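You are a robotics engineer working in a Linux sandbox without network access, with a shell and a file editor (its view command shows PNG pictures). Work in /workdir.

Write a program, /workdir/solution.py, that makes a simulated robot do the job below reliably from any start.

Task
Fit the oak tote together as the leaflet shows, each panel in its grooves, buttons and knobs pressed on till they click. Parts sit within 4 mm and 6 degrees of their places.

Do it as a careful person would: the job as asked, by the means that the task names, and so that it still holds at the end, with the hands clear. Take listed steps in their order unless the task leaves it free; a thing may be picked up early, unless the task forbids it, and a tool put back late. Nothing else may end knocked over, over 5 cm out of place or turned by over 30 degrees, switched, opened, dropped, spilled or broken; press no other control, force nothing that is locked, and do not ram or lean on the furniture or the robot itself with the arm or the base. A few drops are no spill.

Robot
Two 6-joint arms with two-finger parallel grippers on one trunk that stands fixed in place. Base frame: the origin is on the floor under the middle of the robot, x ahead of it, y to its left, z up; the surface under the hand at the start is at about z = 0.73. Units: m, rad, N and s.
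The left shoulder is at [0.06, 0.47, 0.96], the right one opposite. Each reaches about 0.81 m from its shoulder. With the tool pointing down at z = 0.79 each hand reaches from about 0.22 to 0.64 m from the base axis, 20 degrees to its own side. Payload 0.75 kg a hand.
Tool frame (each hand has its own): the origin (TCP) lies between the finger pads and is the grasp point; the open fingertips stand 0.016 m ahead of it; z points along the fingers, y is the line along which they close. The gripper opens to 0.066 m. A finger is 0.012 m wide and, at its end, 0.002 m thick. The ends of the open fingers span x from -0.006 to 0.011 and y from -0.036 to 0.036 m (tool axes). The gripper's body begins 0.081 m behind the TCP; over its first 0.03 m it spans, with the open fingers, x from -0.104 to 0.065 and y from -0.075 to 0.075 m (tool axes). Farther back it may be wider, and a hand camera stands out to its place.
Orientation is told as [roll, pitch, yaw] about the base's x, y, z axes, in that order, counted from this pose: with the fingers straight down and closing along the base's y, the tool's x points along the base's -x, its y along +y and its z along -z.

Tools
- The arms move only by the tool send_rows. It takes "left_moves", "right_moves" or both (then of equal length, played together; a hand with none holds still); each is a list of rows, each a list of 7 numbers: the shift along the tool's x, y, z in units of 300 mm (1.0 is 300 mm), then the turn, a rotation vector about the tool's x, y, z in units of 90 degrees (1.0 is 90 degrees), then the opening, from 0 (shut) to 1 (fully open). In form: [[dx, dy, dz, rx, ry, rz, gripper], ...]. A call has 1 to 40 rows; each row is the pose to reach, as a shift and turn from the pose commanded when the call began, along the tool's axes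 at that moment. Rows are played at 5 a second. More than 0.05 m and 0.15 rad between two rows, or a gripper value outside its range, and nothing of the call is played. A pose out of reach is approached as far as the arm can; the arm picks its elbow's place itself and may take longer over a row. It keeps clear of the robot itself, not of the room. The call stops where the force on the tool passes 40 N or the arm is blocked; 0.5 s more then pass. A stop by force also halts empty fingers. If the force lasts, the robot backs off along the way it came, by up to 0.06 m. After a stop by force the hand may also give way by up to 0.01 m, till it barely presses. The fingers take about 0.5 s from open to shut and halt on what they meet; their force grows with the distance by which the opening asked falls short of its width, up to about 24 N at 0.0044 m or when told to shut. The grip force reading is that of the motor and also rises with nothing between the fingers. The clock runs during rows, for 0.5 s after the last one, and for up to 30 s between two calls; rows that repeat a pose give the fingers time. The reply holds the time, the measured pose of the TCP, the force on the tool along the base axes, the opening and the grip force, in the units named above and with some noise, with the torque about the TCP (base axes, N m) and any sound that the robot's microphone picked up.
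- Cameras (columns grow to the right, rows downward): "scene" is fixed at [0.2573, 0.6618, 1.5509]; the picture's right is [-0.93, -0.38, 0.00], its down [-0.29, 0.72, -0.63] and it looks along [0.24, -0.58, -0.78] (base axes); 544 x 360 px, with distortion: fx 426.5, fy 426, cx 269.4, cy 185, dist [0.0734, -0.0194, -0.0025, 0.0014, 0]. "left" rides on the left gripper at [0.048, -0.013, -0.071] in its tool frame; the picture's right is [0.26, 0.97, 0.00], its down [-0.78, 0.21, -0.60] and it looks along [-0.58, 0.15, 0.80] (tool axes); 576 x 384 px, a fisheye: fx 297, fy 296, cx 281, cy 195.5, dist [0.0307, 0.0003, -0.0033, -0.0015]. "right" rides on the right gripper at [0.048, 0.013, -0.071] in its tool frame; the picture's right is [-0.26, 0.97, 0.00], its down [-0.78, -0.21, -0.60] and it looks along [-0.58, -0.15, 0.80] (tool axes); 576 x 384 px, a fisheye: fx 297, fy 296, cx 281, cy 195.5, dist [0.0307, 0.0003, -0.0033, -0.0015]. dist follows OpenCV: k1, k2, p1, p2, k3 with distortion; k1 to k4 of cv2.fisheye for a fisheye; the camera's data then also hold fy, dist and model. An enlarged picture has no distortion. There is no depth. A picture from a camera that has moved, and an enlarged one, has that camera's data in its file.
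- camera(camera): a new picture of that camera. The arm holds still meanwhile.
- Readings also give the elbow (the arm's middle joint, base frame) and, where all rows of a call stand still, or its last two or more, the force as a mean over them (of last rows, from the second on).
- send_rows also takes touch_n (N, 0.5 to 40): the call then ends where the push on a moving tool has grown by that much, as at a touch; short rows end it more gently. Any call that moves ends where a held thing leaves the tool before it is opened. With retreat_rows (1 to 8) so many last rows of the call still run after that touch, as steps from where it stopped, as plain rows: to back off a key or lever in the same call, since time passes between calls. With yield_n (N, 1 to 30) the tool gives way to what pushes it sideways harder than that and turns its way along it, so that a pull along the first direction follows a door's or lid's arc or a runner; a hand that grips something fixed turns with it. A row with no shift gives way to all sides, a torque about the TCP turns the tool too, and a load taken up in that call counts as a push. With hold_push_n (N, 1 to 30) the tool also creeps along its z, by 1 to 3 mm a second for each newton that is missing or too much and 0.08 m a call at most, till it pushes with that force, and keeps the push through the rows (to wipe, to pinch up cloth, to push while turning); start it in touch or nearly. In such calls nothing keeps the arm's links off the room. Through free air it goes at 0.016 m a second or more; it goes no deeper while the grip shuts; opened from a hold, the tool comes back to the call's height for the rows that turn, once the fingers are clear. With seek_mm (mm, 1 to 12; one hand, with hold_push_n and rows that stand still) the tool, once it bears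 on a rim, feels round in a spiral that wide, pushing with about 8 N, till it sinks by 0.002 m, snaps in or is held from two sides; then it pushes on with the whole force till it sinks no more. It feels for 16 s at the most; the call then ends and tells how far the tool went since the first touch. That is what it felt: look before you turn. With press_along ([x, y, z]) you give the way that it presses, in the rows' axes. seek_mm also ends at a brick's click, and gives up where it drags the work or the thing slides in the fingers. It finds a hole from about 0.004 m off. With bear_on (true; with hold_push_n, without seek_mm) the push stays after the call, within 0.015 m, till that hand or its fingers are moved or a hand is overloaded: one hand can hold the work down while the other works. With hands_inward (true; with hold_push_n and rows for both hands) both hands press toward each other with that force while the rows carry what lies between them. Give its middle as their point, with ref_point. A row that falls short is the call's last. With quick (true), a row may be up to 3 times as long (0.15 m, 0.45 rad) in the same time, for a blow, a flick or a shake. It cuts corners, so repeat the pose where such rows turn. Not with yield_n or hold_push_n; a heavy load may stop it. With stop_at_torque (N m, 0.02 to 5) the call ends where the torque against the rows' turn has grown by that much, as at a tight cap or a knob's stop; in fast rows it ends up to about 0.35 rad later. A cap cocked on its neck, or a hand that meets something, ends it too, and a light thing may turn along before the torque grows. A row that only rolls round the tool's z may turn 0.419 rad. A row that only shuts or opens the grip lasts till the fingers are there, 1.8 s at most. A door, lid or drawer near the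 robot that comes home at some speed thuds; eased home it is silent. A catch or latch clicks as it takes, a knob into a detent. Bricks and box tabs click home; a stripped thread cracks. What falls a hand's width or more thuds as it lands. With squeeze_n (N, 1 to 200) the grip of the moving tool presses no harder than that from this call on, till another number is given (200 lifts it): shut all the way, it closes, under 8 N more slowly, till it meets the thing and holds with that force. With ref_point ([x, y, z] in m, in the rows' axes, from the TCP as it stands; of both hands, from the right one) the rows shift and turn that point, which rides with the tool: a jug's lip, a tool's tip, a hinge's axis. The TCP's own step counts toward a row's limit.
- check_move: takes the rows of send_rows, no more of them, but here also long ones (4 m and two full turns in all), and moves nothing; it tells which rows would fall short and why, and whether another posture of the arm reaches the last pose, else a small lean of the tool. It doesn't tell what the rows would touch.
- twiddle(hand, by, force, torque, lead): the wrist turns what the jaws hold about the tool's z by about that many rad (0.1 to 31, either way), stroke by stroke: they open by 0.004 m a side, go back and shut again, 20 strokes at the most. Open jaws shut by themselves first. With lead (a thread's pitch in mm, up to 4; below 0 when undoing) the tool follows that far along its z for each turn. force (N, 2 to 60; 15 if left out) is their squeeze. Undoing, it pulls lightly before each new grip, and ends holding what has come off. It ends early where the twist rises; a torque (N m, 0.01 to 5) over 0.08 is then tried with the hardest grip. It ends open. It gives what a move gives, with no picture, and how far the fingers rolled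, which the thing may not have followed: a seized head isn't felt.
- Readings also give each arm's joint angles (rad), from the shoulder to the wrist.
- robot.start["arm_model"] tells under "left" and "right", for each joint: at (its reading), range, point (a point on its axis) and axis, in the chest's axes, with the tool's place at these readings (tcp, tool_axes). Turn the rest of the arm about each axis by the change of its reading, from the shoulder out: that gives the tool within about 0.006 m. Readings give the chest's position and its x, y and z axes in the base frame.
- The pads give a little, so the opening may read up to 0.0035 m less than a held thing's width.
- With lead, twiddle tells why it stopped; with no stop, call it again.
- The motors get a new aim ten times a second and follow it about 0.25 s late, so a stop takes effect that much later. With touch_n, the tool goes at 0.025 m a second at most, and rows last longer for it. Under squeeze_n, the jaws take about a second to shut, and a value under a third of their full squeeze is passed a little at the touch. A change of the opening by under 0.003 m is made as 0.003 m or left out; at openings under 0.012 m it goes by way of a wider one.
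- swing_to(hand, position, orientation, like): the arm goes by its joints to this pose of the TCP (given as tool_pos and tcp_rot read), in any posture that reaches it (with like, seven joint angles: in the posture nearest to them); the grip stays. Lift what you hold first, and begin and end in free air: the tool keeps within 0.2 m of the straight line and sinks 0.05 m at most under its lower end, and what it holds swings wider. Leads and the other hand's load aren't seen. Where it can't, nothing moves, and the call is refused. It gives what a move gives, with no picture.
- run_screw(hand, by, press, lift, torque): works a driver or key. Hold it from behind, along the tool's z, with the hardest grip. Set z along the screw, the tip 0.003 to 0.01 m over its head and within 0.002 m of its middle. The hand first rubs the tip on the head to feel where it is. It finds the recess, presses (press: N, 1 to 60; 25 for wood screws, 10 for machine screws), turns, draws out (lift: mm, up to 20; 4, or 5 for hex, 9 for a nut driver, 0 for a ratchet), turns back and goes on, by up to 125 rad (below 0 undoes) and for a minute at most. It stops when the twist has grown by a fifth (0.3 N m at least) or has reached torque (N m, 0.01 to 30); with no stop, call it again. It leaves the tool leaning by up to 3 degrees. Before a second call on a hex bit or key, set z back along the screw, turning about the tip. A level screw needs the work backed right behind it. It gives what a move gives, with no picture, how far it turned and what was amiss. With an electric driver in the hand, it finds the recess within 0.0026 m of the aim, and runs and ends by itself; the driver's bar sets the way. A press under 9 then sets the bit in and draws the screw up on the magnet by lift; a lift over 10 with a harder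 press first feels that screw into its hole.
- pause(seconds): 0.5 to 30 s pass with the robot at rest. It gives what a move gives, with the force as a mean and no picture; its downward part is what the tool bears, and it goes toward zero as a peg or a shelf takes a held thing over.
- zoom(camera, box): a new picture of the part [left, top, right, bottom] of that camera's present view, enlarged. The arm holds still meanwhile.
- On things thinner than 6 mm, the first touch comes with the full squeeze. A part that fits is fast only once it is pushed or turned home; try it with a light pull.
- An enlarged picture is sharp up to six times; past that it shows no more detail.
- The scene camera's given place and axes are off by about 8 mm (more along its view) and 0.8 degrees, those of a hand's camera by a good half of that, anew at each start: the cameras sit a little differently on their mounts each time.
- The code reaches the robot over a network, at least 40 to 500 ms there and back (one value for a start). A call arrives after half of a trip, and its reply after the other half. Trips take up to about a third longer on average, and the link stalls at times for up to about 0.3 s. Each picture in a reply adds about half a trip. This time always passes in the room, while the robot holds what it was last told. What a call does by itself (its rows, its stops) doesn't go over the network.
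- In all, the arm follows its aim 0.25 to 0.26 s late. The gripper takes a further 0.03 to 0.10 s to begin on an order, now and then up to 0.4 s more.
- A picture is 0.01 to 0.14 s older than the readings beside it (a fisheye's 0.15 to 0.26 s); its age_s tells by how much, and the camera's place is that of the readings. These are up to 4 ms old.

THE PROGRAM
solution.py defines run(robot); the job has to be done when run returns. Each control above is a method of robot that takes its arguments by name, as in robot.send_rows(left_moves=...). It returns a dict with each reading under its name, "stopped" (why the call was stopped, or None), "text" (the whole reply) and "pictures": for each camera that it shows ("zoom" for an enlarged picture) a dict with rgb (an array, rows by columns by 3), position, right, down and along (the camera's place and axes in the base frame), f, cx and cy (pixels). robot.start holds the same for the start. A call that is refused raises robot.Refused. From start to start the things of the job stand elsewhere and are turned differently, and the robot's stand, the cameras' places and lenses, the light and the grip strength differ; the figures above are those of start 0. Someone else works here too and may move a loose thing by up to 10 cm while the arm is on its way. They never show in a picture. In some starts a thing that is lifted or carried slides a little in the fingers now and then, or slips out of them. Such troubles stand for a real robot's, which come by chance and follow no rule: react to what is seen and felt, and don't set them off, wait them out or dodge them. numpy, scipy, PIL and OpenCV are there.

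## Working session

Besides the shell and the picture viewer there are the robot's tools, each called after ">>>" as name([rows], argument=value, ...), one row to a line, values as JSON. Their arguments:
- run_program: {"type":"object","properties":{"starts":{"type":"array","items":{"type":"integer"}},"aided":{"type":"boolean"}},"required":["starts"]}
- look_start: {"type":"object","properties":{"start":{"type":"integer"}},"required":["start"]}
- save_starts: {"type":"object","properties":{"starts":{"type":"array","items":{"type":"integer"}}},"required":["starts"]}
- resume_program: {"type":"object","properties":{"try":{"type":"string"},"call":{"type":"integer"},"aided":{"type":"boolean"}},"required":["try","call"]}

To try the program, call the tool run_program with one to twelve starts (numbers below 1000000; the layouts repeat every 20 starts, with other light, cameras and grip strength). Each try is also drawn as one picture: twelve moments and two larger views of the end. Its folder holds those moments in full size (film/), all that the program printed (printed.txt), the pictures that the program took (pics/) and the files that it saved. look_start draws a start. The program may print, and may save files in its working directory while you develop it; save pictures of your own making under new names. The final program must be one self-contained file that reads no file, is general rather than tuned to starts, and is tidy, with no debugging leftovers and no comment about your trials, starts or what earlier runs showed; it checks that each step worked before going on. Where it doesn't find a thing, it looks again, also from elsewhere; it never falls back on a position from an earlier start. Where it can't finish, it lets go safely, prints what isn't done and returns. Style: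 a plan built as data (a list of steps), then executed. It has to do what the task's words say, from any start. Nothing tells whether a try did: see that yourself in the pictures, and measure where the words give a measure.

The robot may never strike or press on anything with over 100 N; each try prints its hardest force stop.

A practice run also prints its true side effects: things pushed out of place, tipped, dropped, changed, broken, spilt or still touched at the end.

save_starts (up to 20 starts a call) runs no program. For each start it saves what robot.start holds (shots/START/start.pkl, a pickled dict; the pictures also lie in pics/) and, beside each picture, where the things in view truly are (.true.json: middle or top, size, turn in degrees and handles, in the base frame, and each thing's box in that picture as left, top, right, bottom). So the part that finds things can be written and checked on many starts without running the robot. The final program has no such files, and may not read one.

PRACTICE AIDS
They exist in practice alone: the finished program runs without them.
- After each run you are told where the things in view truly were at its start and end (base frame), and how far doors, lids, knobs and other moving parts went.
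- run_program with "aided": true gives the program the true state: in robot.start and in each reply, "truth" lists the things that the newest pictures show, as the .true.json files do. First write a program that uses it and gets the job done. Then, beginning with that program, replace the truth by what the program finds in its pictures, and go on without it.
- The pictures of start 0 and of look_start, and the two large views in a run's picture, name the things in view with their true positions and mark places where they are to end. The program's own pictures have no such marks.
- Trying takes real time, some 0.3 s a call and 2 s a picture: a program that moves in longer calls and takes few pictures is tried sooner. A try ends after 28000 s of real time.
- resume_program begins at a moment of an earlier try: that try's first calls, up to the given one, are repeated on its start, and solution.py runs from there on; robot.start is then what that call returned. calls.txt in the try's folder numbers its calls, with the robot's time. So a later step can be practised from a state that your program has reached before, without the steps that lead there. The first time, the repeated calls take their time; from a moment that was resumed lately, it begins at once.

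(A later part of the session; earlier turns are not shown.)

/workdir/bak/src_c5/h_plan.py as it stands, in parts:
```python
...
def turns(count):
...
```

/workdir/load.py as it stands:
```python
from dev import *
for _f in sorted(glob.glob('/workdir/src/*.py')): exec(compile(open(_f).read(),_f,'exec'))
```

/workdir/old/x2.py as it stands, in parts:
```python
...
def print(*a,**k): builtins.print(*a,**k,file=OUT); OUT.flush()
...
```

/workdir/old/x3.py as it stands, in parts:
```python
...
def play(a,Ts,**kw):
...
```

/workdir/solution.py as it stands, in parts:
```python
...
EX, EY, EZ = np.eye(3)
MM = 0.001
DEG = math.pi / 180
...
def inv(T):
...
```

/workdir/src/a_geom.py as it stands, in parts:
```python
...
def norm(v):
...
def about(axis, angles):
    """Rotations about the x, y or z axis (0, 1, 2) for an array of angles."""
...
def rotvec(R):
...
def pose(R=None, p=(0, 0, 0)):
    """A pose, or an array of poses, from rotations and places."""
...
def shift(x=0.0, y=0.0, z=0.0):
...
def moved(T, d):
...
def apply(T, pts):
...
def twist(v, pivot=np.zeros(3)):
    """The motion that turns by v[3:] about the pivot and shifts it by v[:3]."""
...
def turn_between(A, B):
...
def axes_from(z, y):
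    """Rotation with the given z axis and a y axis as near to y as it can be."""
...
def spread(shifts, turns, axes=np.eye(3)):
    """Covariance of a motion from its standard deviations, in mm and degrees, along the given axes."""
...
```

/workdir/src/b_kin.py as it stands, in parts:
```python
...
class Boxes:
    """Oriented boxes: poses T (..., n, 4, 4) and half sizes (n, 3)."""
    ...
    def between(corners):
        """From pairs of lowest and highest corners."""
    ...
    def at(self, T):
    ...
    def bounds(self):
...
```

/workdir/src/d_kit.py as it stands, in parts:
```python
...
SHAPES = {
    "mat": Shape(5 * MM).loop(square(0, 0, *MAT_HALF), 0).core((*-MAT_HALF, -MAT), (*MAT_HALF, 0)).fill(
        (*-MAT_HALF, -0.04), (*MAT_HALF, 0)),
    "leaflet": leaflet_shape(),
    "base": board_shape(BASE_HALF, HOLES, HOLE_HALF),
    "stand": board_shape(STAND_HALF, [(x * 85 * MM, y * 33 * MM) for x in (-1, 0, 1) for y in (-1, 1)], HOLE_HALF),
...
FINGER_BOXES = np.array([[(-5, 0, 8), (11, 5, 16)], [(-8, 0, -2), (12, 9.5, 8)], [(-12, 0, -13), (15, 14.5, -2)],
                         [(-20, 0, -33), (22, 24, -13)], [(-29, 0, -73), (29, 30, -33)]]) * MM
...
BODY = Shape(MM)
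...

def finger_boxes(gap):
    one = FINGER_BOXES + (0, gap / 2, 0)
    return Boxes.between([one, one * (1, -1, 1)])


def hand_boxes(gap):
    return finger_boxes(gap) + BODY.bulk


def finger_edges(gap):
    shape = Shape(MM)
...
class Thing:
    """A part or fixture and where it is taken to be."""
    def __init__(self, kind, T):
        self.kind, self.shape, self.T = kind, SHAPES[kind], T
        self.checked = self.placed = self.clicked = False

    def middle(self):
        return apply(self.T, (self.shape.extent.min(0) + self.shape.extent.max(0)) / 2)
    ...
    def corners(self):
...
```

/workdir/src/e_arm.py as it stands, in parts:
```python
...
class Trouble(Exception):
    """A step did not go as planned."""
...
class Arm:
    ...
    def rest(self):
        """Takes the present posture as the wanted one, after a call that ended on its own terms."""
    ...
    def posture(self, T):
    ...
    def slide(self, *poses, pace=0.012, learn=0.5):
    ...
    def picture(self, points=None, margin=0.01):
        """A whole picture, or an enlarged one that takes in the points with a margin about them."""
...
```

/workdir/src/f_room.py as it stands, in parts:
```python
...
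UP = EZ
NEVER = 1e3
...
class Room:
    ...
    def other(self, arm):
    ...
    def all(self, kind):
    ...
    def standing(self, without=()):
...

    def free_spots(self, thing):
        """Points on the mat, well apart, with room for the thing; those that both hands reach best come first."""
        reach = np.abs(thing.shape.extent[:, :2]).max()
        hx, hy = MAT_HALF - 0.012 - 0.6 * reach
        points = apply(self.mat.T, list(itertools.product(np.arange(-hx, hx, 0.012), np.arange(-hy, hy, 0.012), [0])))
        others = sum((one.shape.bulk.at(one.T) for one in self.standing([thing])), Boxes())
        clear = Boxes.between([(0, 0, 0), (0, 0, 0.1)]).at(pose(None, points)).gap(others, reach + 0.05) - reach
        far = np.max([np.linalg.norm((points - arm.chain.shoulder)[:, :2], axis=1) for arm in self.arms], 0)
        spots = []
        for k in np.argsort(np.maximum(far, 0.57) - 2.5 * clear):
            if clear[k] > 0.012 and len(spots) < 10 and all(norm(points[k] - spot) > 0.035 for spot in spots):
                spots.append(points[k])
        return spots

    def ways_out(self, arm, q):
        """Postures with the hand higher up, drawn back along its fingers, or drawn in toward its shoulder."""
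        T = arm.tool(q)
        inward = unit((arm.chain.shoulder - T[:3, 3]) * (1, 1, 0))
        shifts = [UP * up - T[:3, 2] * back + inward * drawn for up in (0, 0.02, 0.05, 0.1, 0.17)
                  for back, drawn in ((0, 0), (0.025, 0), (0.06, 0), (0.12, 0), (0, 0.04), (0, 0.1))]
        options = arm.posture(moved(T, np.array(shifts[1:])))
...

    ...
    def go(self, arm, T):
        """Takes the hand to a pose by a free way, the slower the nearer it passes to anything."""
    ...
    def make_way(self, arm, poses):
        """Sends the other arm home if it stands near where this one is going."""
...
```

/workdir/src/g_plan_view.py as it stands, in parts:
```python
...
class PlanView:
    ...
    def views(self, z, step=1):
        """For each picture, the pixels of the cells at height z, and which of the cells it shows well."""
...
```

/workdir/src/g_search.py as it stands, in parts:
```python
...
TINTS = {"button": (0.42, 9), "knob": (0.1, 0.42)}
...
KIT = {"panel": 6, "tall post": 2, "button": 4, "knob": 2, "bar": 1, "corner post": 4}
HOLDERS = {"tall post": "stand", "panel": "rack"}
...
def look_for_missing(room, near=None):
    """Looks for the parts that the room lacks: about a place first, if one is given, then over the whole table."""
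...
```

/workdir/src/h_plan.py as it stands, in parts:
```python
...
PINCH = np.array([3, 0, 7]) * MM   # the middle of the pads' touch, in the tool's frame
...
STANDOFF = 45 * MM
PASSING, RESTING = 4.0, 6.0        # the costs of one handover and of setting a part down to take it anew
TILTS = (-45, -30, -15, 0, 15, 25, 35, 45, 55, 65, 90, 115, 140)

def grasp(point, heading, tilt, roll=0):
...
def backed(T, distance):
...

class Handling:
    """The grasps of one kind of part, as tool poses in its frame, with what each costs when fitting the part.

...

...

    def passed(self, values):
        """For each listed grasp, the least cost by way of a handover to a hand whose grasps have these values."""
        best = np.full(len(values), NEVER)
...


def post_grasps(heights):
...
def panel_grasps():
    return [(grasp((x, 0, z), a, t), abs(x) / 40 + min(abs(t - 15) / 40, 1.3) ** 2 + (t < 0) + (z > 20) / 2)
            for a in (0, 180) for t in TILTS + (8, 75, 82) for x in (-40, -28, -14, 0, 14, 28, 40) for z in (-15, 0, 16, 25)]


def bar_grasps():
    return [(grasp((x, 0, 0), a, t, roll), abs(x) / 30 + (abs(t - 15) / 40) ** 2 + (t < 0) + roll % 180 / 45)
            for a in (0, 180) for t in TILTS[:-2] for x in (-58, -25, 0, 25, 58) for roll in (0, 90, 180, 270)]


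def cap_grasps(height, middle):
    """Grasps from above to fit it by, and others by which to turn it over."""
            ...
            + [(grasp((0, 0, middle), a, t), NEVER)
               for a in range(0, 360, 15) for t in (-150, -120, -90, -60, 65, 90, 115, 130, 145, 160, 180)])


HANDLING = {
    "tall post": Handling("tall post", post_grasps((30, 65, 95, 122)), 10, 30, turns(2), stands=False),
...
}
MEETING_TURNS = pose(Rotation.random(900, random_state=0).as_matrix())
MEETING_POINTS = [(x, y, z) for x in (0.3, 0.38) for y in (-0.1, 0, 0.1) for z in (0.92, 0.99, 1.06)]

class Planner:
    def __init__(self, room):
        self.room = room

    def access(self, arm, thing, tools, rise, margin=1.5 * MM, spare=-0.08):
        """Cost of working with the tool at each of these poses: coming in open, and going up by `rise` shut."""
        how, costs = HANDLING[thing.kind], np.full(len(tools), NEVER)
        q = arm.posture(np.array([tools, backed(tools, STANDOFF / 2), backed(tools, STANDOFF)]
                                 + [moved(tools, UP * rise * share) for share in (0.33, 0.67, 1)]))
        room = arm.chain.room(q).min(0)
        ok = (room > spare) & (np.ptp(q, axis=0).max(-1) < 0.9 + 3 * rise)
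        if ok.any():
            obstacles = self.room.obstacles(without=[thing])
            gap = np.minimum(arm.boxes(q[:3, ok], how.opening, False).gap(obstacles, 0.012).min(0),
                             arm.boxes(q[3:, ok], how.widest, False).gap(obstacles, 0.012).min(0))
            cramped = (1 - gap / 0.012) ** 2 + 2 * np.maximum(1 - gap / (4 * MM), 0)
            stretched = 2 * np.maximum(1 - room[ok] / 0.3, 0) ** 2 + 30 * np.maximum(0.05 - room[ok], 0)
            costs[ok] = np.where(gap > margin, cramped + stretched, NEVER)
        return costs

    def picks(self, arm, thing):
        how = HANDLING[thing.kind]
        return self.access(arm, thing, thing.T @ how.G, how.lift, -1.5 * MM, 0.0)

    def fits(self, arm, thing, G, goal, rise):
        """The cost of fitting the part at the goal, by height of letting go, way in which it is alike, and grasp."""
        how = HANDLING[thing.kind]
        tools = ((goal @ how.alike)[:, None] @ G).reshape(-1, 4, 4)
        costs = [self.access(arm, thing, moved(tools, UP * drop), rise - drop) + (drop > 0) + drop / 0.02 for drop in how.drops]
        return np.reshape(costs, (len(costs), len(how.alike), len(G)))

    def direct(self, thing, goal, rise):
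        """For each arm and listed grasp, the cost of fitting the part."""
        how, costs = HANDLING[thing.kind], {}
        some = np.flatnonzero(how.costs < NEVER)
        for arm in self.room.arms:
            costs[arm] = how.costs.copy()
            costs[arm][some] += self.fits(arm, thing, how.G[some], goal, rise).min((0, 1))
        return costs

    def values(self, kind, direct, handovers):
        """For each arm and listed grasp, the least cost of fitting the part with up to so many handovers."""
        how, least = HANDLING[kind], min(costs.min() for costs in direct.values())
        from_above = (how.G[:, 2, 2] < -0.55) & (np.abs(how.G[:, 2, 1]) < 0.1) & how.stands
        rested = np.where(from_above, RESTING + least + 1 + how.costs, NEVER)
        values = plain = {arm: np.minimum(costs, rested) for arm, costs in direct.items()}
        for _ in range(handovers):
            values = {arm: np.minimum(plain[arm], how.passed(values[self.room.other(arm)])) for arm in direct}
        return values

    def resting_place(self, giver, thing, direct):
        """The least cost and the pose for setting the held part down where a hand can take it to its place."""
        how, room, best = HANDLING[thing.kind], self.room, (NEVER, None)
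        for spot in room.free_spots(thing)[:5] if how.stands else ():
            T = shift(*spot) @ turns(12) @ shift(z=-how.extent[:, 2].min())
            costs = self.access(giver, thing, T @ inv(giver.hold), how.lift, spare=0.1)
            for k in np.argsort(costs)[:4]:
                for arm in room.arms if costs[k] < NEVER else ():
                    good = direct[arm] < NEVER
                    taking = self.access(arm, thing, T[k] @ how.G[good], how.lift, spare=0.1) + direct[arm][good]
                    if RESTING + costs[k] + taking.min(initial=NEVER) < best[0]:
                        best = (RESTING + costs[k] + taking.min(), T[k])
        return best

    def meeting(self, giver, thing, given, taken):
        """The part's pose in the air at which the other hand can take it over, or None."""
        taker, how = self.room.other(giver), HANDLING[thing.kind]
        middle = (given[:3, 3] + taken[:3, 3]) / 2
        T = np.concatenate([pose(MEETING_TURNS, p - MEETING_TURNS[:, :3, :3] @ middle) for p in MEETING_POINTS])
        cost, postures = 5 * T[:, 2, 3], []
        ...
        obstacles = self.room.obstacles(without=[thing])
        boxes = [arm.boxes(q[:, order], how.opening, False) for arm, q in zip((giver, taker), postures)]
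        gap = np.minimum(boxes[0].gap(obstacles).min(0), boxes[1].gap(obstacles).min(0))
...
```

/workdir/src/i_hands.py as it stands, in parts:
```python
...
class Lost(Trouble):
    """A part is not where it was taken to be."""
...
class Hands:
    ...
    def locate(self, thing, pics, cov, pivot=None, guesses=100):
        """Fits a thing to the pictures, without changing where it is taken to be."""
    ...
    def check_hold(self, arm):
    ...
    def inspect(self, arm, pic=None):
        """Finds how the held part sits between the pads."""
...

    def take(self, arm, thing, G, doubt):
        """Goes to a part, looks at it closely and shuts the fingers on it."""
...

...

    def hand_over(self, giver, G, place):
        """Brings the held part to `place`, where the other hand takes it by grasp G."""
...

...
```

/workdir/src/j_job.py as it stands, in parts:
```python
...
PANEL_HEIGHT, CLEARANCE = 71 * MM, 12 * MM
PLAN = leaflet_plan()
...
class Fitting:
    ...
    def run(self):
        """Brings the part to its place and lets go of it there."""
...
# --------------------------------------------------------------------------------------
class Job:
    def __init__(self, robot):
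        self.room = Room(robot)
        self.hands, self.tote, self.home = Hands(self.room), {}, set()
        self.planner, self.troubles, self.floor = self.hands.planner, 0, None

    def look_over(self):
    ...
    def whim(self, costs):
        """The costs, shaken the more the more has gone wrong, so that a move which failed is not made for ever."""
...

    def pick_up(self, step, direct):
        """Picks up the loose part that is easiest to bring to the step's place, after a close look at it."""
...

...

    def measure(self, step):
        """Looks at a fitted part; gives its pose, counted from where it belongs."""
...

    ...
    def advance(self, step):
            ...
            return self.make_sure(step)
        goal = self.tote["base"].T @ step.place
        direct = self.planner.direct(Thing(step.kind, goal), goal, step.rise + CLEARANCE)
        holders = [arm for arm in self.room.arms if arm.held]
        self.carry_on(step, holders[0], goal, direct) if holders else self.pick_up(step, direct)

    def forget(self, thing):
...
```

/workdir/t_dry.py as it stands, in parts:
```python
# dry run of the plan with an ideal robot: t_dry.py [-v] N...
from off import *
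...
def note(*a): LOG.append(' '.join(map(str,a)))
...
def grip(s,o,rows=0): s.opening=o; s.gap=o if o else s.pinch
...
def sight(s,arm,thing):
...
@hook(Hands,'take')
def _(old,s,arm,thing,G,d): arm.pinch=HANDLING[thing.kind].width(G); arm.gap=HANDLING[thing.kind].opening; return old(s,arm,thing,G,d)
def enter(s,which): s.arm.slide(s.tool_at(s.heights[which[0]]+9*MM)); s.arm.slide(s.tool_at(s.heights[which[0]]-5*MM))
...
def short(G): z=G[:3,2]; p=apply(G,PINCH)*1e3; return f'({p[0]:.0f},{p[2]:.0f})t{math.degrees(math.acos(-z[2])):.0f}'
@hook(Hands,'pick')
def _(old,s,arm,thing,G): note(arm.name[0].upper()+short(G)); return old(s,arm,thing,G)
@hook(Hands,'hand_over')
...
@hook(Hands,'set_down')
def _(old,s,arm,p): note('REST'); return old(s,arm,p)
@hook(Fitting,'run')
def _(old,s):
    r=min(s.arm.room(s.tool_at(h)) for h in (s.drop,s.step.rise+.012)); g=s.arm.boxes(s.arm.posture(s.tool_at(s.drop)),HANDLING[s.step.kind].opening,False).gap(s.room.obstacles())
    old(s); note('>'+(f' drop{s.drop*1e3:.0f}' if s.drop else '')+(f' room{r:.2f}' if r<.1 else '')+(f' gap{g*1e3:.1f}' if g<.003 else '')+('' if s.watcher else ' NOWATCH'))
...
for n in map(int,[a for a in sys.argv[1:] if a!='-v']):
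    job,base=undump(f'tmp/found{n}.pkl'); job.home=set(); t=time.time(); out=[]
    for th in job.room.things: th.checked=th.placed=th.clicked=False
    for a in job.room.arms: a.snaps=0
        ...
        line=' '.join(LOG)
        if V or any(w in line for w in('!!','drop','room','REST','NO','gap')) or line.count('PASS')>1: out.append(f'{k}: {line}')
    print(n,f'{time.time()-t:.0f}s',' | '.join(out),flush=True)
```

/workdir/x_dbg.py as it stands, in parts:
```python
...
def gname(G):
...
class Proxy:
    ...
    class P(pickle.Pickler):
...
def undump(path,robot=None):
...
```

```bash
cd /workdir; cp -r src bak/src_c6a
python - <<'E'
import re
def sub(path, old, new, cnt=1):
    s=open(path).read(); assert s.count(old)>=1,(path,old); open(path,'w').write(s.replace(old,new,cnt))
sub('src/d_kit.py','''def finger_boxes(gap):
    one = FINGER_BOXES + (0, gap / 2, 0)
    return Boxes.between([one, one * (1, -1, 1)])


def hand_boxes(gap):
    return finger_boxes(gap) + BODY.bulk
''','''def hand_boxes(gap):
    """The hand for one opening, or for an array of them."""
    fingers = (Boxes.between(FINGER_BOXES * (1, side, 1)).at(pose(None, np.multiply.outer(gap, side * EY / 2))) for side in (1, -1))
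    return sum(fingers, Boxes()) + BODY.bulk
''')
s=open('src/h_plan.py').read()
head=s[:s.index('class Handling:')]
new=head+'''class Closing:
    """A way of shutting the fingers on a part: askew, so that it turns to the pads; higher up; or with less play."""

    def __init__(self, roll=0, yaw=0, higher=0, slack=9.5):
        self.skew = twist(np.r_[0, 0, 0, roll * DEG, 0, yaw * DEG], PINCH)
        self.higher, self.slack = higher * MM, slack * MM
        self.cost = abs(roll) / 9 + abs(yaw) / 15 + higher / 7 + (9.5 - slack) / 5

    def tool(self, T):
        return moved(T, UP * self.higher) @ self.skew


PLAIN = Closing()
CLOSINGS = sorted((Closing(roll, yaw, higher, slack) for roll in (0, -12, 12) for higher in (0, 3.5)
                   for yaw, slack in ((0, 9.5), (0, 5.5), (-18, 9.5), (18, 9.5))), key=lambda closing: closing.cost)


class Handling:
    """The grasps of one kind of part, as tool poses in its frame, with what each costs when fitting the part.

    `lift` is the way up after a pick, `alike` holds the turns that leave the part as it is, `rests` the sides that
    may be uppermost when it is set down, each with a cost, `leans` the angles by which it may then still have to tip,
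    and `drops` the heights above its place from which it may be left to slide home."""

    def __init__(self, kind, grasps, lift, alike, rests=(), leans=(0,), drops=(0,)):
        self.bulk, self.extent = SHAPES[kind].bulk, SHAPES[kind].extent
        self.lift, self.alike, self.rests, self.leans, self.drops = lift * MM, alike, rests, leans, np.array(drops) * MM
        G, costs = (np.array(x) for x in zip(*grasps))
        fits = BODY.bulk.at(G).gap(self.bulk) > 6 * MM
        self.G, self.costs, self.rows = G[fits], costs[fits], {}

    def width(self, G):
        return np.ptp(G[..., :3, 1] @ self.extent.T, axis=-1)

    def opening(self, G, closing=PLAIN):
        return self.width(G) + 2 * closing.slack

    def cost(self, G):
        """The cost of the listed grasp that is most like G."""
        return self.costs[np.argmin(np.linalg.norm(self.G[:, :3, 3] - G[:3, 3], axis=1) + 0.05 * turn_between(self.G, G))]

    def restings(self, G):
        """The ways to set the part down from grasp G: their cost, its pose when let go and its pose at rest."""
        for up, cost in self.rests:
            if abs(up @ G[:3, 1]) < 0.125 and up @ G[:3, 2] < -0.3:
                R = axes_from(up, G[:3, 1]).T
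                for lean in self.leans:
                    yield cost + abs(lean) / 15, self.grounded(about(1, lean * DEG) @ R), self.grounded(R)

    def grounded(self, R):
        """The pose in which the part, so turned, touches the level plane at the origin with its middle above it."""
        points = self.extent @ R.T
        return pose(R, -np.r_[(points.min(0) + points.max(0))[:2] / 2, points[:, 2].min()])

    def passes_from(self, G):
        """The cost of handing the part over between grasp G and each listed grasp."""
        gaps, some = np.zeros(len(self.G)), np.flatnonzero(self.G[:, :3, 2] @ G[:3, 2] < 0.5)
        others, open_hand = self.G[some], hand_boxes(self.opening(G))
        coming = hand_boxes(self.opening(others)).at(np.array([others, backed(others, 0.02)]))
        leaving = open_hand.at(G) + open_hand.at(backed(G, 0.02))
        gaps[some] = np.minimum(coming.gap(hand_boxes(self.width(G)).at(G), 0.012).min(0),
                                hand_boxes(self.width(others)).at(others).gap(leaving, 0.012))
        return np.where(gaps > 2.5 * MM, PASSING + 4 * (1 - gaps / 0.012) ** 2, NEVER)

'''+s[s.index('    def passed(self, values):'):s.index('HANDLING = {')]+'''FLANKS = [(side, 0) for side in (EX, -EX, EY, -EY)]
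CAP_RESTS = [(EZ, 0)] + [(T[:3, 0], 4) for T in turns(24)]
HANDLING = {
    "tall post": Handling("tall post", post_grasps((30, 65, 95, 122)), 30, turns(2), FLANKS),
    "corner post": Handling("corner post", post_grasps((14, 35, 55)), 30, turns(1), FLANKS + [(EZ, 1)]),
    "panel": Handling("panel", panel_grasps(), 45, turns(2), drops=(0, 12, 24, 34, 44)),
    "bar": Handling("bar", bar_grasps(), 25, np.concatenate([turns(2), turns(2) @ pose(about(0, math.pi))]),
                    [(side, 0) for side in (EY, -EY, EZ, -EZ)]),
    "button": Handling("button", cap_grasps(12.5, 8), 25, turns(24), CAP_RESTS, (0, -22, 22)),
    "knob": Handling("knob", cap_grasps(15, 11), 25, turns(24), CAP_RESTS, (0, -22, 22)),
}
'''+s[s.index('MEETING_TURNS ='):s.index('class Planner:')]+'''class Planner:
    def __init__(self, room):
        self.room = room

    def access(self, arm, tools, widths, obstacles, rise, slack=PLAIN.slack, margin=1.5 * MM, spare=-0.08):
        """Cost of working with the tool at each of these poses: coming in open, and going up by `rise` shut."""
        costs, q = np.full(len(tools), NEVER), arm.posture(tools)
        some = np.flatnonzero((arm.chain.room(q) > spare) & (tools[:, 2, 2] < 0.3))
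        tools = tools[some]
        q = arm.posture(np.array([tools, backed(tools, STANDOFF / 2), backed(tools, STANDOFF)]
                                 + [moved(tools, UP * rise * share) for share in (0.33, 0.67, 1)]))
        room = arm.chain.room(q).min(0)
        ok = (room > spare) & (np.ptp(q, axis=0).max(-1) < 0.9 + 3 * rise)
        if ok.any():
            shut = np.broadcast_to(widths, costs.shape)[some[ok]]
            gap = arm.boxes(q[:, ok], shut + np.repeat([[2 * slack], [0]], 3, 0), False).gap(obstacles, 0.012).min(0)
            cramped = (1 - gap / 0.012) ** 2 + 2 * np.maximum(1 - gap / (4 * MM), 0)
            stretched = 2 * np.maximum(1 - room[ok] / 0.3, 0) ** 2 + 30 * np.maximum(0.05 - room[ok], 0)
            costs[some[ok]] = np.where(gap > margin, cramped + stretched, NEVER)
        return costs

    def picks(self, arm, thing, obstacles, enough=1.2):
        """For each listed grasp, the cost of picking the part up and the best closing; `enough` ends the search."""
        how = HANDLING[thing.kind]
        costs, widths, tools = [], how.width(how.G), thing.T @ how.G
        for closing in CLOSINGS:
            if costs and np.min(costs) < closing.cost + enough:
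                break
            costs.append(closing.cost + self.access(arm, closing.tool(tools), widths, obstacles, how.lift, closing.slack, -MM))
        return np.min(costs, 0), [CLOSINGS[k] for k in np.argmin(costs, 0)]

    def easiest_pick(self, thing, obstacles):
        nearer = min(self.room.arms, key=lambda arm: norm(thing.middle() - arm.chain.shoulder))
        cost = self.picks(nearer, thing, obstacles, 2)[0].min()
        return cost if cost < 3 else min(cost, self.picks(self.room.other(nearer), thing, obstacles, 2)[0].min())

    def fits(self, arm, thing, G, goal, rise):
        """The cost of fitting the part at the goal, by height of letting go, way in which it is alike, and grasp."""
        how, obstacles = HANDLING[thing.kind], self.room.obstacles(without=[thing])
        tools, widths = ((goal @ how.alike)[:, None] @ G).reshape(-1, 4, 4), np.tile(how.width(G), len(how.alike))
        costs = [self.access(arm, moved(tools, UP * drop), widths, obstacles, rise - drop) + (drop > 0) + drop / 0.02
                 for drop in how.drops]
        return np.reshape(costs, (len(costs), len(how.alike), len(G)))

'''+s[s.index('    def direct(self, thing'):s.index('    def values(self, kind')]+'''    def values(self, kind, direct, handovers):
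        """For each arm and listed grasp, the least cost of fitting the part with up to so many handovers."""
        values = direct
        for _ in range(handovers):
            values = {arm: np.minimum(direct[arm], HANDLING[kind].passed(values[self.room.other(arm)])) for arm in direct}
        return values

    def resting_place(self, giver, thing, G, values, obstacles, beat=NEVER):
        """The best way, if one costs less than `beat`, to set the part down from grasp G where a hand can take it by a
        grasp of good value: the cost, the part's pose when let go and its pose at rest."""
        how, room, best = HANDLING[thing.kind], self.room, (beat, None, None)
        restings, least = list(how.restings(G)), RESTING + min(costs.min() for costs in values.values())
        if not restings or least >= beat:
            return best
        spots, options = room.free_spots(thing, obstacles), []
        for extra, released, resting in restings:
            for top, place, crowded in spots:
                T = shift(*place) @ turns(16)
                costs = extra + crowded + self.access(giver, T @ released @ G, how.width(G), obstacles, how.lift)
                costs[~room.bears(top, thing, T @ resting)] = NEVER
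                options += [(costs[k], T[k] @ released, T[k] @ resting) for k in np.argsort(costs)[:1 + 2 * (resting[2, 2] < 0.9 or len(how.alike) < 9)]]
        for cost, released, resting in sorted(options, key=first)[:30]:
            for arm in room.arms if cost + least < best[0] else ():
                good = how.G[values[arm] < best[0]]
                taking = self.access(arm, resting @ good, how.width(good), obstacles, how.lift) + values[arm][values[arm] < best[0]]
                best = min(best, (RESTING + cost + taking.min(initial=NEVER), released, resting), key=first)
        return best

'''+s[s.index('    def meeting(self'):].replace('''        boxes = [arm.boxes(q[:, order], how.opening, False) for arm, q in zip((giver, taker), postures)]''','''        boxes = [arm.boxes(q[:, order], how.opening(given), False) for arm, q in zip((giver, taker), postures)]''')
new=new.replace("TILTS = (-45, -30, -15, 0, 15, 25, 35, 45, 55, 65, 90, 115, 140)","TILTS = (-45, -30, -15, 0, 15, 25, 35, 45, 55, 65, 78, 90, 102, 115, 128, 140)")
new=new.replace("for t in TILTS + (8, 75, 82) for x","for t in (-45, -30, -15, 0, 8, 15, 25, 35, 45, 55, 65, 75, 82, 90, 115, 140)\n            for x")
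new=new.replace("for t in TILTS[:-2] for x in (-58, -25","for t in TILTS[:-4] for x in (-58, -25")
new=new.replace("(-150, -120, -90, -60, 65, 90, 115, 130, 145, 160, 180)","(-150, -120, -90, -60, 65, 78, 90, 102, 115, 130, 145, 160, 180)")
open('src/h_plan.py','w').write(new)

s=open('src/f_room.py').read()
a,b=s.index('    def free_spots(self'),s.index('    def ways_out(')
s=s[:a]+'''    def free_spots(self, thing, obstacles):
        """Roomy places, well apart and near to both hands: what bears each, the point, and a cost for the crowding."""
        tops, found = [self.mat] + self.all("stand") * (thing.kind in TINTS), []
        for top in tops:
            hx, hy = top.shape.extent.max(0)[:2] - 0.022
            points = apply(top.T, list(itertools.product(np.arange(-hx, hx, 0.01), np.arange(-hy, hy, 0.01), [0])))
            above = obstacles.bounds()[0][:, 2] + obstacles.bounds()[1][:, 2] > top.T[2, 3] + 3 * MM
            clear = Boxes.between([(0, 0, 0), (0, 0, 0.1)]).at(pose(None, points)).gap(Boxes(obstacles.T[above], obstacles.half[above]), 0.08)
            far = np.max([np.linalg.norm((points - arm.chain.shoulder)[:, :2], axis=1) for arm in self.arms], 0)
            found += [(max(d, 0.57) - 2.5 * c, top, p, 2 - c / 0.04) for p, c, d in zip(points, clear, far) if c > 0.028]
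        spots = []
        for _, top, point, crowded in sorted(found, key=first):
            if len(spots) < 12 and all(norm(point - spot[1]) > 0.04 for spot in spots):
                spots.append((top, point, crowded))
        return spots

    def bears(self, top, thing, T):
        """For each pose, whether the thing would lie wholly on that top and clear of all else."""
        boxes = thing.shape.bulk.at(inv(top.T) @ T)
        centres, halves = boxes.bounds()
        others = sum((one.shape.bulk.at(inv(top.T) @ one.T) for one in self.standing([thing, top])), Boxes())
        return ((np.abs(centres) + halves)[..., :2] < top.shape.extent.max(0)[:2]).all((-1, -2)) & (boxes.gap(others) > 0.012)

'''+s[b:]
open('src/f_room.py','w').write(s)

s=open('src/i_hands.py').read()
a,b=s.index('    def take(self'),s.index('    def hand_over(')
s=s[:a]+'''    def take(self, arm, thing, G, doubt, closing=PLAIN):
        """Goes to a part, looks at it closely and shuts the fingers on it; gives its pose in the hand."""
        how = HANDLING[thing.kind]
        arm.opening = how.opening(G, closing)
        self.room.go(arm, backed(closing.tool(thing.T @ G), STANDOFF))
        found = self.locate(thing, [arm.picture(thing.corners(), 0.018)], doubt, guesses=150)
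        if found.score < 0.3:
            raise Lost(thing, "is not where it was seen")
        thing.T = found.motion @ thing.T
        T = closing.tool(thing.T @ G)
        stopped = arm.slide(backed(T, 0.03), backed(T, 0.014), learn=0.7) or arm.slide(T)
        hold = closing.skew @ inv(arm.tool()) @ thing.T
        hold[1, 3] = inv(G)[1, 3]
        if stopped or arm.grip(0, 5) or abs(arm.gap - how.width(G)) > 4 * MM:
            arm.grip(how.opening(G, closing), 3)
            arm.slide(backed(arm.tool(), STANDOFF))
            raise Trouble(f"the {arm.name} hand did not get hold of the {thing.kind}")
        return hold

    def pick(self, arm, thing, G, closing):
        T, thing.checked = closing.tool(thing.T @ G), False
        self.room.make_way(arm, [T, backed(T, STANDOFF)])
        arm.hold = self.take(arm, thing, G, spread((2, 2, 1.2), (1.2, 1.2, 2.5)), closing)
        arm.held = thing
        arm.slide(moved(arm.tool(arm.want), UP * HANDLING[thing.kind].lift))
        self.inspect(arm)

    def let_go(self, arm):
        """Opens the fingers and draws the hand back."""
        opening, arm.held = HANDLING[arm.held.kind].opening(inv(arm.hold)), None
        arm.want, arm.drive = arm.q, np.zeros(6)
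        arm.grip(arm.gap + 5 * MM, 3)
        arm.grip(opening, 1)
        arm.slide(backed(arm.tool(), STANDOFF))

    def set_down(self, arm, released, resting):
        """Lowers the held part to the pose `released` and lets go of it there."""
        thing = arm.held
        self.room.make_way(arm, [released @ inv(arm.hold)])
        self.room.go(arm, moved(released, UP * 0.025) @ inv(arm.hold))
        self.inspect(arm)
        T = released @ inv(arm.hold)
        arm.slide(moved(T, UP * 6 * MM), learn=0.8)
        for lower in (0, MM, 2.5 * MM):
            arm.slide(moved(T, -UP * lower), pace=3 * MM, learn=0)
            if thing.T[2, 3] < released[2, 3] + 0.4 * MM:
                break
        thing.T = moved(resting, (thing.T - released)[:3, 3] * (1, 1, 0))
        self.let_go(arm)

'''+s[b:]
open('src/i_hands.py','w').write(s)

s=open('src/j_job.py').read()
a,b=s.index('    def pick_up(self'),s.index('    def measure(self')
s=s[:a]+'''    def obstacles_after(self, kind, thing):
        """What will stand about a loose thing once all parts of a kind, and all parts before them, are fitted."""
        steps = PLAN[:max(k for k, step in enumerate(PLAN) if step.kind == kind) + 1]
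        fitted = [one for one in self.room.things if any(one.kind == step.kind for step in steps)]
        tote = sum((SHAPES[step.kind].bulk.at(self.tote["base"].T @ step.place) for step in steps), Boxes())
        return self.room.obstacles(without=fitted + [thing]) + tote

    def hemmed_in(self, step):
        """A loose part that the growing tote will make hard to pick up, and that will not be easier to fetch later."""
        for thing in self.room.things:
            if thing.kind in KIT and thing.kind not in HOLDERS and not thing.placed and thing.judged != step.kind:
                later = self.planner.easiest_pick(thing, self.obstacles_after(thing.kind, thing))
                if later > 4:
                    now = self.planner.easiest_pick(thing, self.room.obstacles(without=[thing]))
                    if now < min(later - 1.5, NEVER - 2, self.planner.easiest_pick(thing, self.obstacles_after(step.kind, thing)) + 0.5):
                        return thing
                thing.judged = step.kind
        return None

    def for_later(self, thing):
        """The values of grasps and the obstacles by which to choose where a part is to wait for its turn."""
        values = {arm: np.minimum(HANDLING[thing.kind].costs, PASSING) for arm in self.room.arms}
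        return values, self.room.obstacles(without=[thing]) + self.obstacles_after(thing.kind, thing)

    def by_resting(self, picks, values, obstacles, best):
        """The best of `best` and those picks after which the part is set down, as (cost, pick, grasp number)."""
        options = [(costs[g], pick, g) for pick in picks for costs in [self.whim(pick.costs)]
                   for g in np.flatnonzero(costs < NEVER)]
        tried = []
        for cost, pick, g in sorted(options, key=first):
            how, G = HANDLING[pick.thing.kind], HANDLING[pick.thing.kind].G[g]
            sort = (pick, round(3 * math.acos(np.clip(G[2, 2], -1, 1))))
            if len(tried) < 6 and sort not in tried and any(how.restings(G)):
                tried.append(sort)
                total, released, _ = self.planner.resting_place(pick.arm, pick.thing, G, values, obstacles(pick.thing), best[0] - cost - 0.5)
                if released is not None:
                    best = (cost + total, pick, g)
        return best

    def start_on(self, pick, g):
        """Picks a part up, or first looks at it closely."""
        thing = pick.thing
        if thing.checked or thing.kind in HOLDERS and thing.T[2, 2] > 0.99 and not self.troubles:
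            self.hands.pick(pick.arm, thing, HANDLING[thing.kind].G[g], pick.closings[g])
        else:
            self.hands.sight(pick.arm, thing)

    def picks(self, things):
        return [Pick(thing, arm, *self.planner.picks(arm, thing, self.room.obstacles(without=[thing]), 1.2 - 2 * self.troubles))
                for thing in things for arm in self.room.arms]

    def fetch(self, step, thing):
        """Picks up a part that is to wait for its turn elsewhere."""
        values, obstacles = self.for_later(thing)
        _, pick, g = self.by_resting(self.picks([thing]), values, lambda _: obstacles, (NEVER, None, None))
        if pick is None:
            thing.judged = step.kind
        else:
            self.fetched = thing
            self.start_on(pick, g)

    def put_by(self, arm):
        """Sets the held part down where it can be picked up when its turn comes."""
        _, released, resting = self.planner.resting_place(arm, arm.held, inv(arm.hold), *self.for_later(arm.held))
        if released is None:
            raise Trouble(f"no room to set the {arm.held.kind} down")
        self.hands.set_down(arm, released, resting)
        self.fetched = None

    def pick_up(self, step, direct):
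        """Picks up the loose part that is easiest to bring to the step's place."""
        room = self.room
        picks = self.picks(thing for thing in room.all(step.kind) if not thing.placed)
        if not picks:
            look_for_missing(room)
            raise Trouble(f"no {step.kind} was to be seen")
        for pick in picks:
            pick.costs[:] += 2 * (not pick.thing.checked)
        least = min(costs.min() for costs in direct.values()) + min(pick.costs.min() for pick in picks)
        for handovers in range(3):
            values = self.planner.values(step.kind, direct, handovers)
            totals = self.whim(np.array([pick.costs + values[pick.arm] for pick in picks]))
            if totals.min() < least + (handovers + 1) * PASSING:
                break
        k, g = np.unravel_index(totals.argmin(), totals.shape)
        cost, pick, g = self.by_resting(picks, values, lambda thing: room.obstacles(without=[thing]), (min(totals.min(), NEVER), picks[k], g))
        if cost >= NEVER:
            raise Trouble(f"no grasp brings a {step.kind} to its place")
        self.start_on(pick, g)

    def carry_on(self, step, arm, goal, direct):
        """Fits the held part, or passes it on or sets it down if that leads there more easily."""
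        planner, how, thing, G = self.planner, HANDLING[step.kind], arm.held, inv(arm.hold)
        self.hands.check_hold(arm)
        fitting = self.whim(planner.fits(arm, thing, G[None], goal, step.rise + CLEARANCE)[..., 0] + how.cost(G))
        easiest = min(fitting.min() - 2, NEVER - 2)
        if easiest > PASSING + min(costs.min() for costs in direct.values()):
            values = planner.values(step.kind, direct, 1)
            passing = self.whim(how.passes_from(G) + values[self.room.other(arm)])
            cost, released, resting = planner.resting_place(arm, thing, G, values, self.room.obstacles(without=[thing]), easiest)
            for k in np.argsort(passing)[:20]:
                place = planner.meeting(arm, thing, G, how.G[k]) if passing[k] < cost else None
                if place is not None:
                    return self.hands.hand_over(arm, how.G[k], place)
            if released is not None:
                return self.hands.set_down(arm, released, resting)
        if fitting.min() >= NEVER:
            raise Trouble(f"no grasp brings the {step.kind} to its place")
        drop, way = np.unravel_index(fitting.argmin(), fitting.shape)
        Fitting(self, step, arm, how.alike[way], how.drops[drop]).run()
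        self.tote[step.name], thing.placed, thing.clicked = thing, True, arm.snaps > 0
        self.near = [arm, self.room.other(arm)]

'''+s[b:]
s=s.replace('''        goal = self.tote["base"].T @ step.place
        direct = self.planner.direct(Thing(step.kind, goal), goal, step.rise + CLEARANCE)
        holders = [arm for arm in self.room.arms if arm.held]
        self.carry_on(step, holders[0], goal, direct) if holders else self.pick_up(step, direct)
''','''        holder = next((arm for arm in self.room.arms if arm.held), None)
        if holder and holder.held is self.fetched:
            return self.put_by(holder)
        urgent = None if holder else self.hemmed_in(step)
        if urgent:
            return self.fetch(step, urgent)
        goal, self.fetched = self.tote["base"].T @ step.place, None
        direct = self.planner.direct(Thing(step.kind, goal), goal, step.rise + CLEARANCE)
        self.carry_on(step, holder, goal, direct) if holder else self.pick_up(step, direct)
''')
s=s.replace('''class Job:
''','''class Pick:
    """What picking one part up with one arm costs for each listed grasp, and how the fingers then close."""

    def __init__(self, thing, arm, costs, closings):
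        self.thing, self.arm, self.costs, self.closings = thing, arm, costs, closings


class Job:
''')
s=s.replace('''        self.planner, self.troubles, self.floor = self.hands.planner, 0, None
''','''        self.planner, self.floor, self.fetched = self.hands.planner, None, None
        self.near, self.troubles, self.pressed = self.room.arms, 0, 0
''')
open('src/j_job.py','w').write(s)
sub('src/d_kit.py',"        self.checked = self.placed = self.clicked = False\n","        self.checked = self.placed = self.clicked = False\n        self.judged = None\n")
# dry-run harness
s=open('t_dry.py').read()
s=s.replace("def _(old,s,arm,thing,G,d): arm.pinch=HANDLING[thing.kind].width(G); arm.gap=HANDLING[thing.kind].opening; return old(s,arm,thing,G,d)","def _(old,s,arm,thing,G,d,c=PLAIN): arm.pinch=HANDLING[thing.kind].width(G); arm.gap=HANDLING[thing.kind].opening(G,c); return old(s,arm,thing,G,d,c)")
s=s.replace("def _(old,s,arm,thing,G): note(arm.name[0].upper()+short(G)); return old(s,arm,thing,G)","def _(old,s,arm,thing,G,c):\n    r=arm.room(c.tool(thing.T@G)); note(('FETCH '+thing.kind+' ' if job.fetched else '')+arm.name[0].upper()+short(G)+(f' skew{np.round(rotvec(c.skew)[[0,2]]/DEG)}' if c.skew[1,1]<1 else '')+('^' if c.higher else '')+('|' if c.slack<.009 else '')+(f' room{r:.2f}' if r<.05 else '')); return old(s,arm,thing,G,c)")
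s=s.replace("def _(old,s,arm,p): note('REST'); return old(s,arm,p)","def _(old,s,arm,p,r): note(f'REST{np.round(r[:3,3]*1e3).astype(int)}'+('lying' if r[2,2]<.5 else '')+('lean' if turn_between(p,r)>.1 else '')); return old(s,arm,p,r)")
s=s.replace("HANDLING[s.step.kind].opening,False)","HANDLING[s.step.kind].opening(inv(s.arm.hold)),False)")
s=s.replace("th.checked=th.placed=th.clicked=False","th.checked=th.placed=th.clicked=False; th.judged=None").replace("job.home=set();","job.home=set(); job.fetched=None;")
s=s.replace("'REST','NO','gap')","'REST','NO','gap','skew')")
open('t_dry.py','w').write(s)
E
export OMP_NUM_THREADS=1 OPENBLAS_NUM_THREADS=1; (python t_dry.py 0 3 4 6 8 > tmp/d1.txt 2>&1 & python t_dry.py 10 12 14 16 18 > tmp/d2.txt 2>&1; wait); cat tmp/d1.txt tmp/d2.txt
```

```text
0 46s 5: L(0,35)t45 REST[301 115 757] R(0,35)t25 > | 13: L(0,12)t0 REST[301  75 741] R(0,12)t20^ >
3 46s 1: R(0,122)t65 room0.03 > | 6: R(0,25)t15 > drop44 gap2.5 | 15: L(0,12)t40^ REST[331 -67 739] R(0,12)t0 > | 16: L(-58,0)t90 skew[-12.   0.]^| PASS(0,0)t15 >
4 44s 0: FETCH knob R(0,15)t30^ REST[353  29 739] L(0,65)t78 PASS(0,122)t45 > | 3: R(0,55)t35 PASS(0,14)t140 PASS(0,35)t25 > | 5: L(0,35)t45 REST[394  89 756] R(0,35)t35 > | 6: R(40,25)t82 PASS(-40,16)t55 > drop34 room0.06 | 7: R(14,25)t45 > drop12 | 13: L(0,12)t10^ REST[403  -2 739] R(0,12)t10 > | 15: L(0,12)t40^ REST[403  -2 739] R(0,12)t10 >
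6 38s 5: L(0,14)t0 REST[349  82 755] R(0,35)t25 > | 6: R(40,25)t82 PASS(-28,16)t55 > drop34 room0.10 | 7: R(14,25)t45 > drop12 | 15: L(0,12)t20^ REST[ 349 -178  739]lean R(0,12)t0 >
8 77s 0: FETCH corner post R(0,55)t35 REST[304 -56 756] R(0,122)t65 skew[12.  0.] > | 2: FETCH button L(0,12)t40^ REST[348 165 759] L(0,35)t45 > | 5: L(0,55)t15 REST[304   4 756] R(0,35)t25 > | 6: R(40,25)t82 PASS(0,16)t55 > drop24 room0.06 | 15: L(0,12)t20^ REST[304   4 740] R(0,12)t0 > | 18: R(0,11)t145^ !! near knob: no grasp brings the knob to its place !! near knob: no grasp brings the knob to its place FAIL
10 54s 0: R(0,95)t55 skew[12.  0.] > | 3: L(0,35)t45 REST[295  32 755] R(0,35)t25 > | 4: L(0,55)t55 REST[295  32 755] L(0,35)t25 > | 5: L(0,14)t128 skew[12. 18.]^ room0.03 PASS(0,35)t25 > | 6: R(40,25)t15 PASS(0,16)t55 > drop24 room0.08 | 8: R(0,16)t0 > drop34 | 13: L(0,12)t0 REST[295  32 739] R(0,12)t0 > | 15: L(0,12)t10^ REST[295  32 739] R(0,12)t0 >
12 58s 0: FETCH corner post R(0,55)t55 skew[-12.   0.] REST[341 -68 755] L(0,65)t78 PASS(0,122)t45 > | 6: R(40,25)t82 PASS(-14,16)t55 > drop34 room0.09 | 7: R(14,25)t45 > drop12 | 12: FETCH knob R(0,11)t130^ room-0.08 REST[328 -68 752]lying L(0,12)t30 > | 15: L(0,12)t40^ REST[342   2 739] R(0,12)t0 >
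14 54s 0: FETCH button L(0,12)t30^ REST[385 224 760] FETCH knob R(0,15)t40^ REST[351  12 740] L(0,95)t45 > | 5: L(0,14)t128 skew[ 0. 18.]^ PASS(0,35)t25 > | 13: L(0,12)t0 REST[301  82 740] R(0,12)t20^ >
16 53s 2: L(0,55)t45 > room0.07 | 6: R(-40,25)t15 PASS(40,16)t55 > drop34 room0.09 | 8: R(14,16)t15 > drop24 | 13: L(0,12)t20^ REST[295  -7 739] R(0,12)t0 > | 15: L(0,8)t65^ room0.04 REST[295  -7 739]lean R(0,12)t0 >
18 44s 1: R(0,122)t65 room0.03 > | 2: R(0,55)t15 room-0.07 > | 3: R(0,55)t15 skew[-12.   0.] > | 6: R(0,25)t15 > drop44 gap2.5 | 13: R(0,12)t30^ room0.01 > | 15: L(0,12)t30^ REST[347  28 760] R(0,12)t0 >
```

```bash
cd /workdir; export OMP_NUM_THREADS=1 OPENBLAS_NUM_THREADS=1; cat > t_h.py <<'E'
from off import *
np.set_printoptions(precision=1,suppress=True)
job,step=undump(f'tmp/fail{sys.argv[1]}.pkl'); room=job.room; P=job.planner; how=HANDLING[step.kind]; goal=job.tote['base'].T@step.place
arm=[a for a in room.arms if a.held][0]; G=inv(arm.hold); thing=arm.held
direct=P.direct(Thing(step.kind,goal),goal,step.rise+CLEARANCE); print([(a.name,(c<NEVER).sum(),round(c.min(),1)) for a,c in direct.items()],arm.name,gname(G))
values=P.values(step.kind,direct,1); p=how.passes_from(G); print((p<NEVER).sum(),[(gname(how.G[k]),p[k],values[room.other(arm)][k]) for k in np.argsort(p+values[room.other(arm)])[:5]])
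for r in how.restings(G): print(r[0],gname(r[1]@G))
print(P.resting_place(arm,thing,G,values,room.obstacles(without=[thing])))
E
python t_h.py 8
```

```text
[('left', np.int64(72), np.float64(0.7)), ('right', np.int64(168), np.float64(0.1))] right p[-3. -0. 11.] az0 t145
8 [('p[ 0.  0. 15.] az60 t40', np.float64(1000.0), np.float64(0.7067721267331226)), ('p[ 0.  0. 15.] az90 t40', np.float64(1000.0), np.float64(0.7067721267331246)), ('p[ 0.  0. 15.] az120 t40', np.float64(1000.0), np.float64(0.7067721267331265)), ('p[ 0.  0. 15.] az150 t40', np.float64(1000.0), np.float64(0.7067721267331271)), ('p[ 0.  0. 15.] az180 t40', np.float64(1000.0), np.float64(0.7067721267331262))]
4.0 p[-2. -0. 17.] az0 t55
5.466666666666667 p[-2. -0. 19.] az0 t77
5.466666666666667 p[ 1. -0. 19.] az0 t33
(1000.0, None, None)
```

```bash
cd /workdir; export OMP_NUM_THREADS=1 OPENBLAS_NUM_THREADS=1; cat >> t_h.py <<'E'
obstacles=room.obstacles(without=[thing])
for extra,released,resting in how.restings(G):
  for top,place,crowded in room.free_spots(thing,obstacles)[:3]:
    T=shift(*place)@turns(16)
    c=P.access(arm,T@released@G,how.width(G),obstacles,how.lift)
    print(place*1e3,crowded,np.minimum(c,99),room.bears(top,thing,T@resting).astype(int), arm.boxes(arm.posture(T@released@G),how.opening(G),False).gap(obstacles).max()*1e3)
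    for a in room.arms:
        good=how.G[values[a]<NEVER]
        print('    ',a.name,np.array([min(99,P.access(a,t@resting@good,how.width(good),obstacles,how.lift).min()) for t in T]))
E
python t_h.py 8 | tail -27
```

```text
[304.  -36.5 739.8] 0.0 [99.  99.  99.  99.   0.4 99.  99.  99.  99.  99.  99.  99.  99.  99.  99.  99. ] [1 1 1 1 1 1 1 1 1 1 1 1 1 1 1 1] 12.62750130710329
     left [99 99 99 99 99 99 99 99 99 99 99 99 99 99 99 99]
     right [99 99 99 99 99 99 99 99 99 99 99 99 99 99 99 99]
[304.    3.5 739.8] 0.0 [99.  99.  99.  99.   0.4 99.  99.  99.  99.  99.  99.  99.  99.  99.  99.  99. ] [1 1 1 1 1 1 1 1 1 1 1 1 1 1 1 1] 16.261572084310693
     left [99 99 99 99 99 99 99 99 99 99 99 99 99 99 99 99]
     right [99 99 99 99 99 99 99 99 99 99 99 99 99 99 99 99]
[304.  -76.5 739.8] 0.0 [99.  99.  99.  99.   0.4 99.  99.  99.  99.  99.  99.  99.  99.  99.  99.  99. ] [1 1 1 1 1 1 1 1 1 1 1 1 1 1 1 1] 8.653494626620574
     left [99 99 99 99 99 99 99 99 99 99 99 99 99 99 99 99]
     right [99 99 99 99 99 99 99 99 99 99 99 99 99 99 99 99]
[304.  -36.5 739.8] 0.0 [99. 99. 99. 99. 99. 99. 99. 99. 99. 99. 99. 99. 99. 99. 99. 99.] [1 1 1 1 1 1 1 1 1 1 1 1 1 1 1 1] -4.16024613260237
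     left [99 99 99 99 99 99 99 99 99 99 99 99 99 99 99 99]
     right [99 99 99 99 99 99 99 99 99 99 99 99 99 99 99 99]
[304.    3.5 739.8] 0.0 [99. 99. 99. 99. 99. 99. 99. 99. 99. 99. 99. 99. 99. 99. 99. 99.] [1 1 1 1 1 1 1 1 1 1 1 1 1 1 1 1] 1.748905463485613
     left [99 99 99 99 99 99 99 99 99 99 99 99 99 99 99 99]
     right [99 99 99 99 99 99 99 99 99 99 99 99 99 99 99 99]
[304.  -76.5 739.8] 0.0 [99. 99. 99. 99. 99. 99. 99. 99. 99. 99. 99. 99. 99. 99. 99. 99.] [1 1 1 1 1 1 1 1 1 1 1 1 1 1 1 1] -10.569214114163707
     left [99 99 99 99 99 99 99 99 99 99 99 99 99 99 99 99]
     right [99 99 99 99 99 99 99 99 99 99 99 99 99 99 99 99]
[304.  -36.5 739.8] 0.0 [99.  99.   4.4 99.   0.6 99.  99.  99.  99.  99.  99.  99.  99.   1.4  0.3 99. ] [1 1 1 1 1 1 1 1 1 1 1 1 1 1 1 1] 6.9266296732907335
     left [99 99 99 99 99 99 99 99 99 99 99 99 99 99 99 99]
     right [99 99 99 99 99 99 99 99 99 99 99 99 99 99 99 99]
[304.    3.5 739.8] 0.0 [99.  99.   1.5  7.   0.5  0.2 99.  99.  99.  99.  99.  99.  99.  99.   1.3 99. ] [1 1 1 1 1 1 1 1 1 1 1 1 1 1 1 1] 8.251357030467705
     left [99 99 99 99 99 99 99 99 99 99 99 99 99 99 99 99]
     right [99 99 99 99 99 99 99 99 99 99 99 99 99 99 99 99]
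[304.  -76.5 739.8] 0.0 [99.  99.   6.4 99.   0.6  0.2 99.  99.  99.  99.  99.  99.   0.9  0.2  0.2 99. ] [1 1 1 1 1 1 1 1 1 1 1 1 1 1 1 1] 6.901900287900558
     left [99 99 99 99 99 99 99 99 99 99 99 99 99 99 99 99]
     right [99 99 99 99 99 99 99 99 99 99 99 99 99 99 99 99]
```

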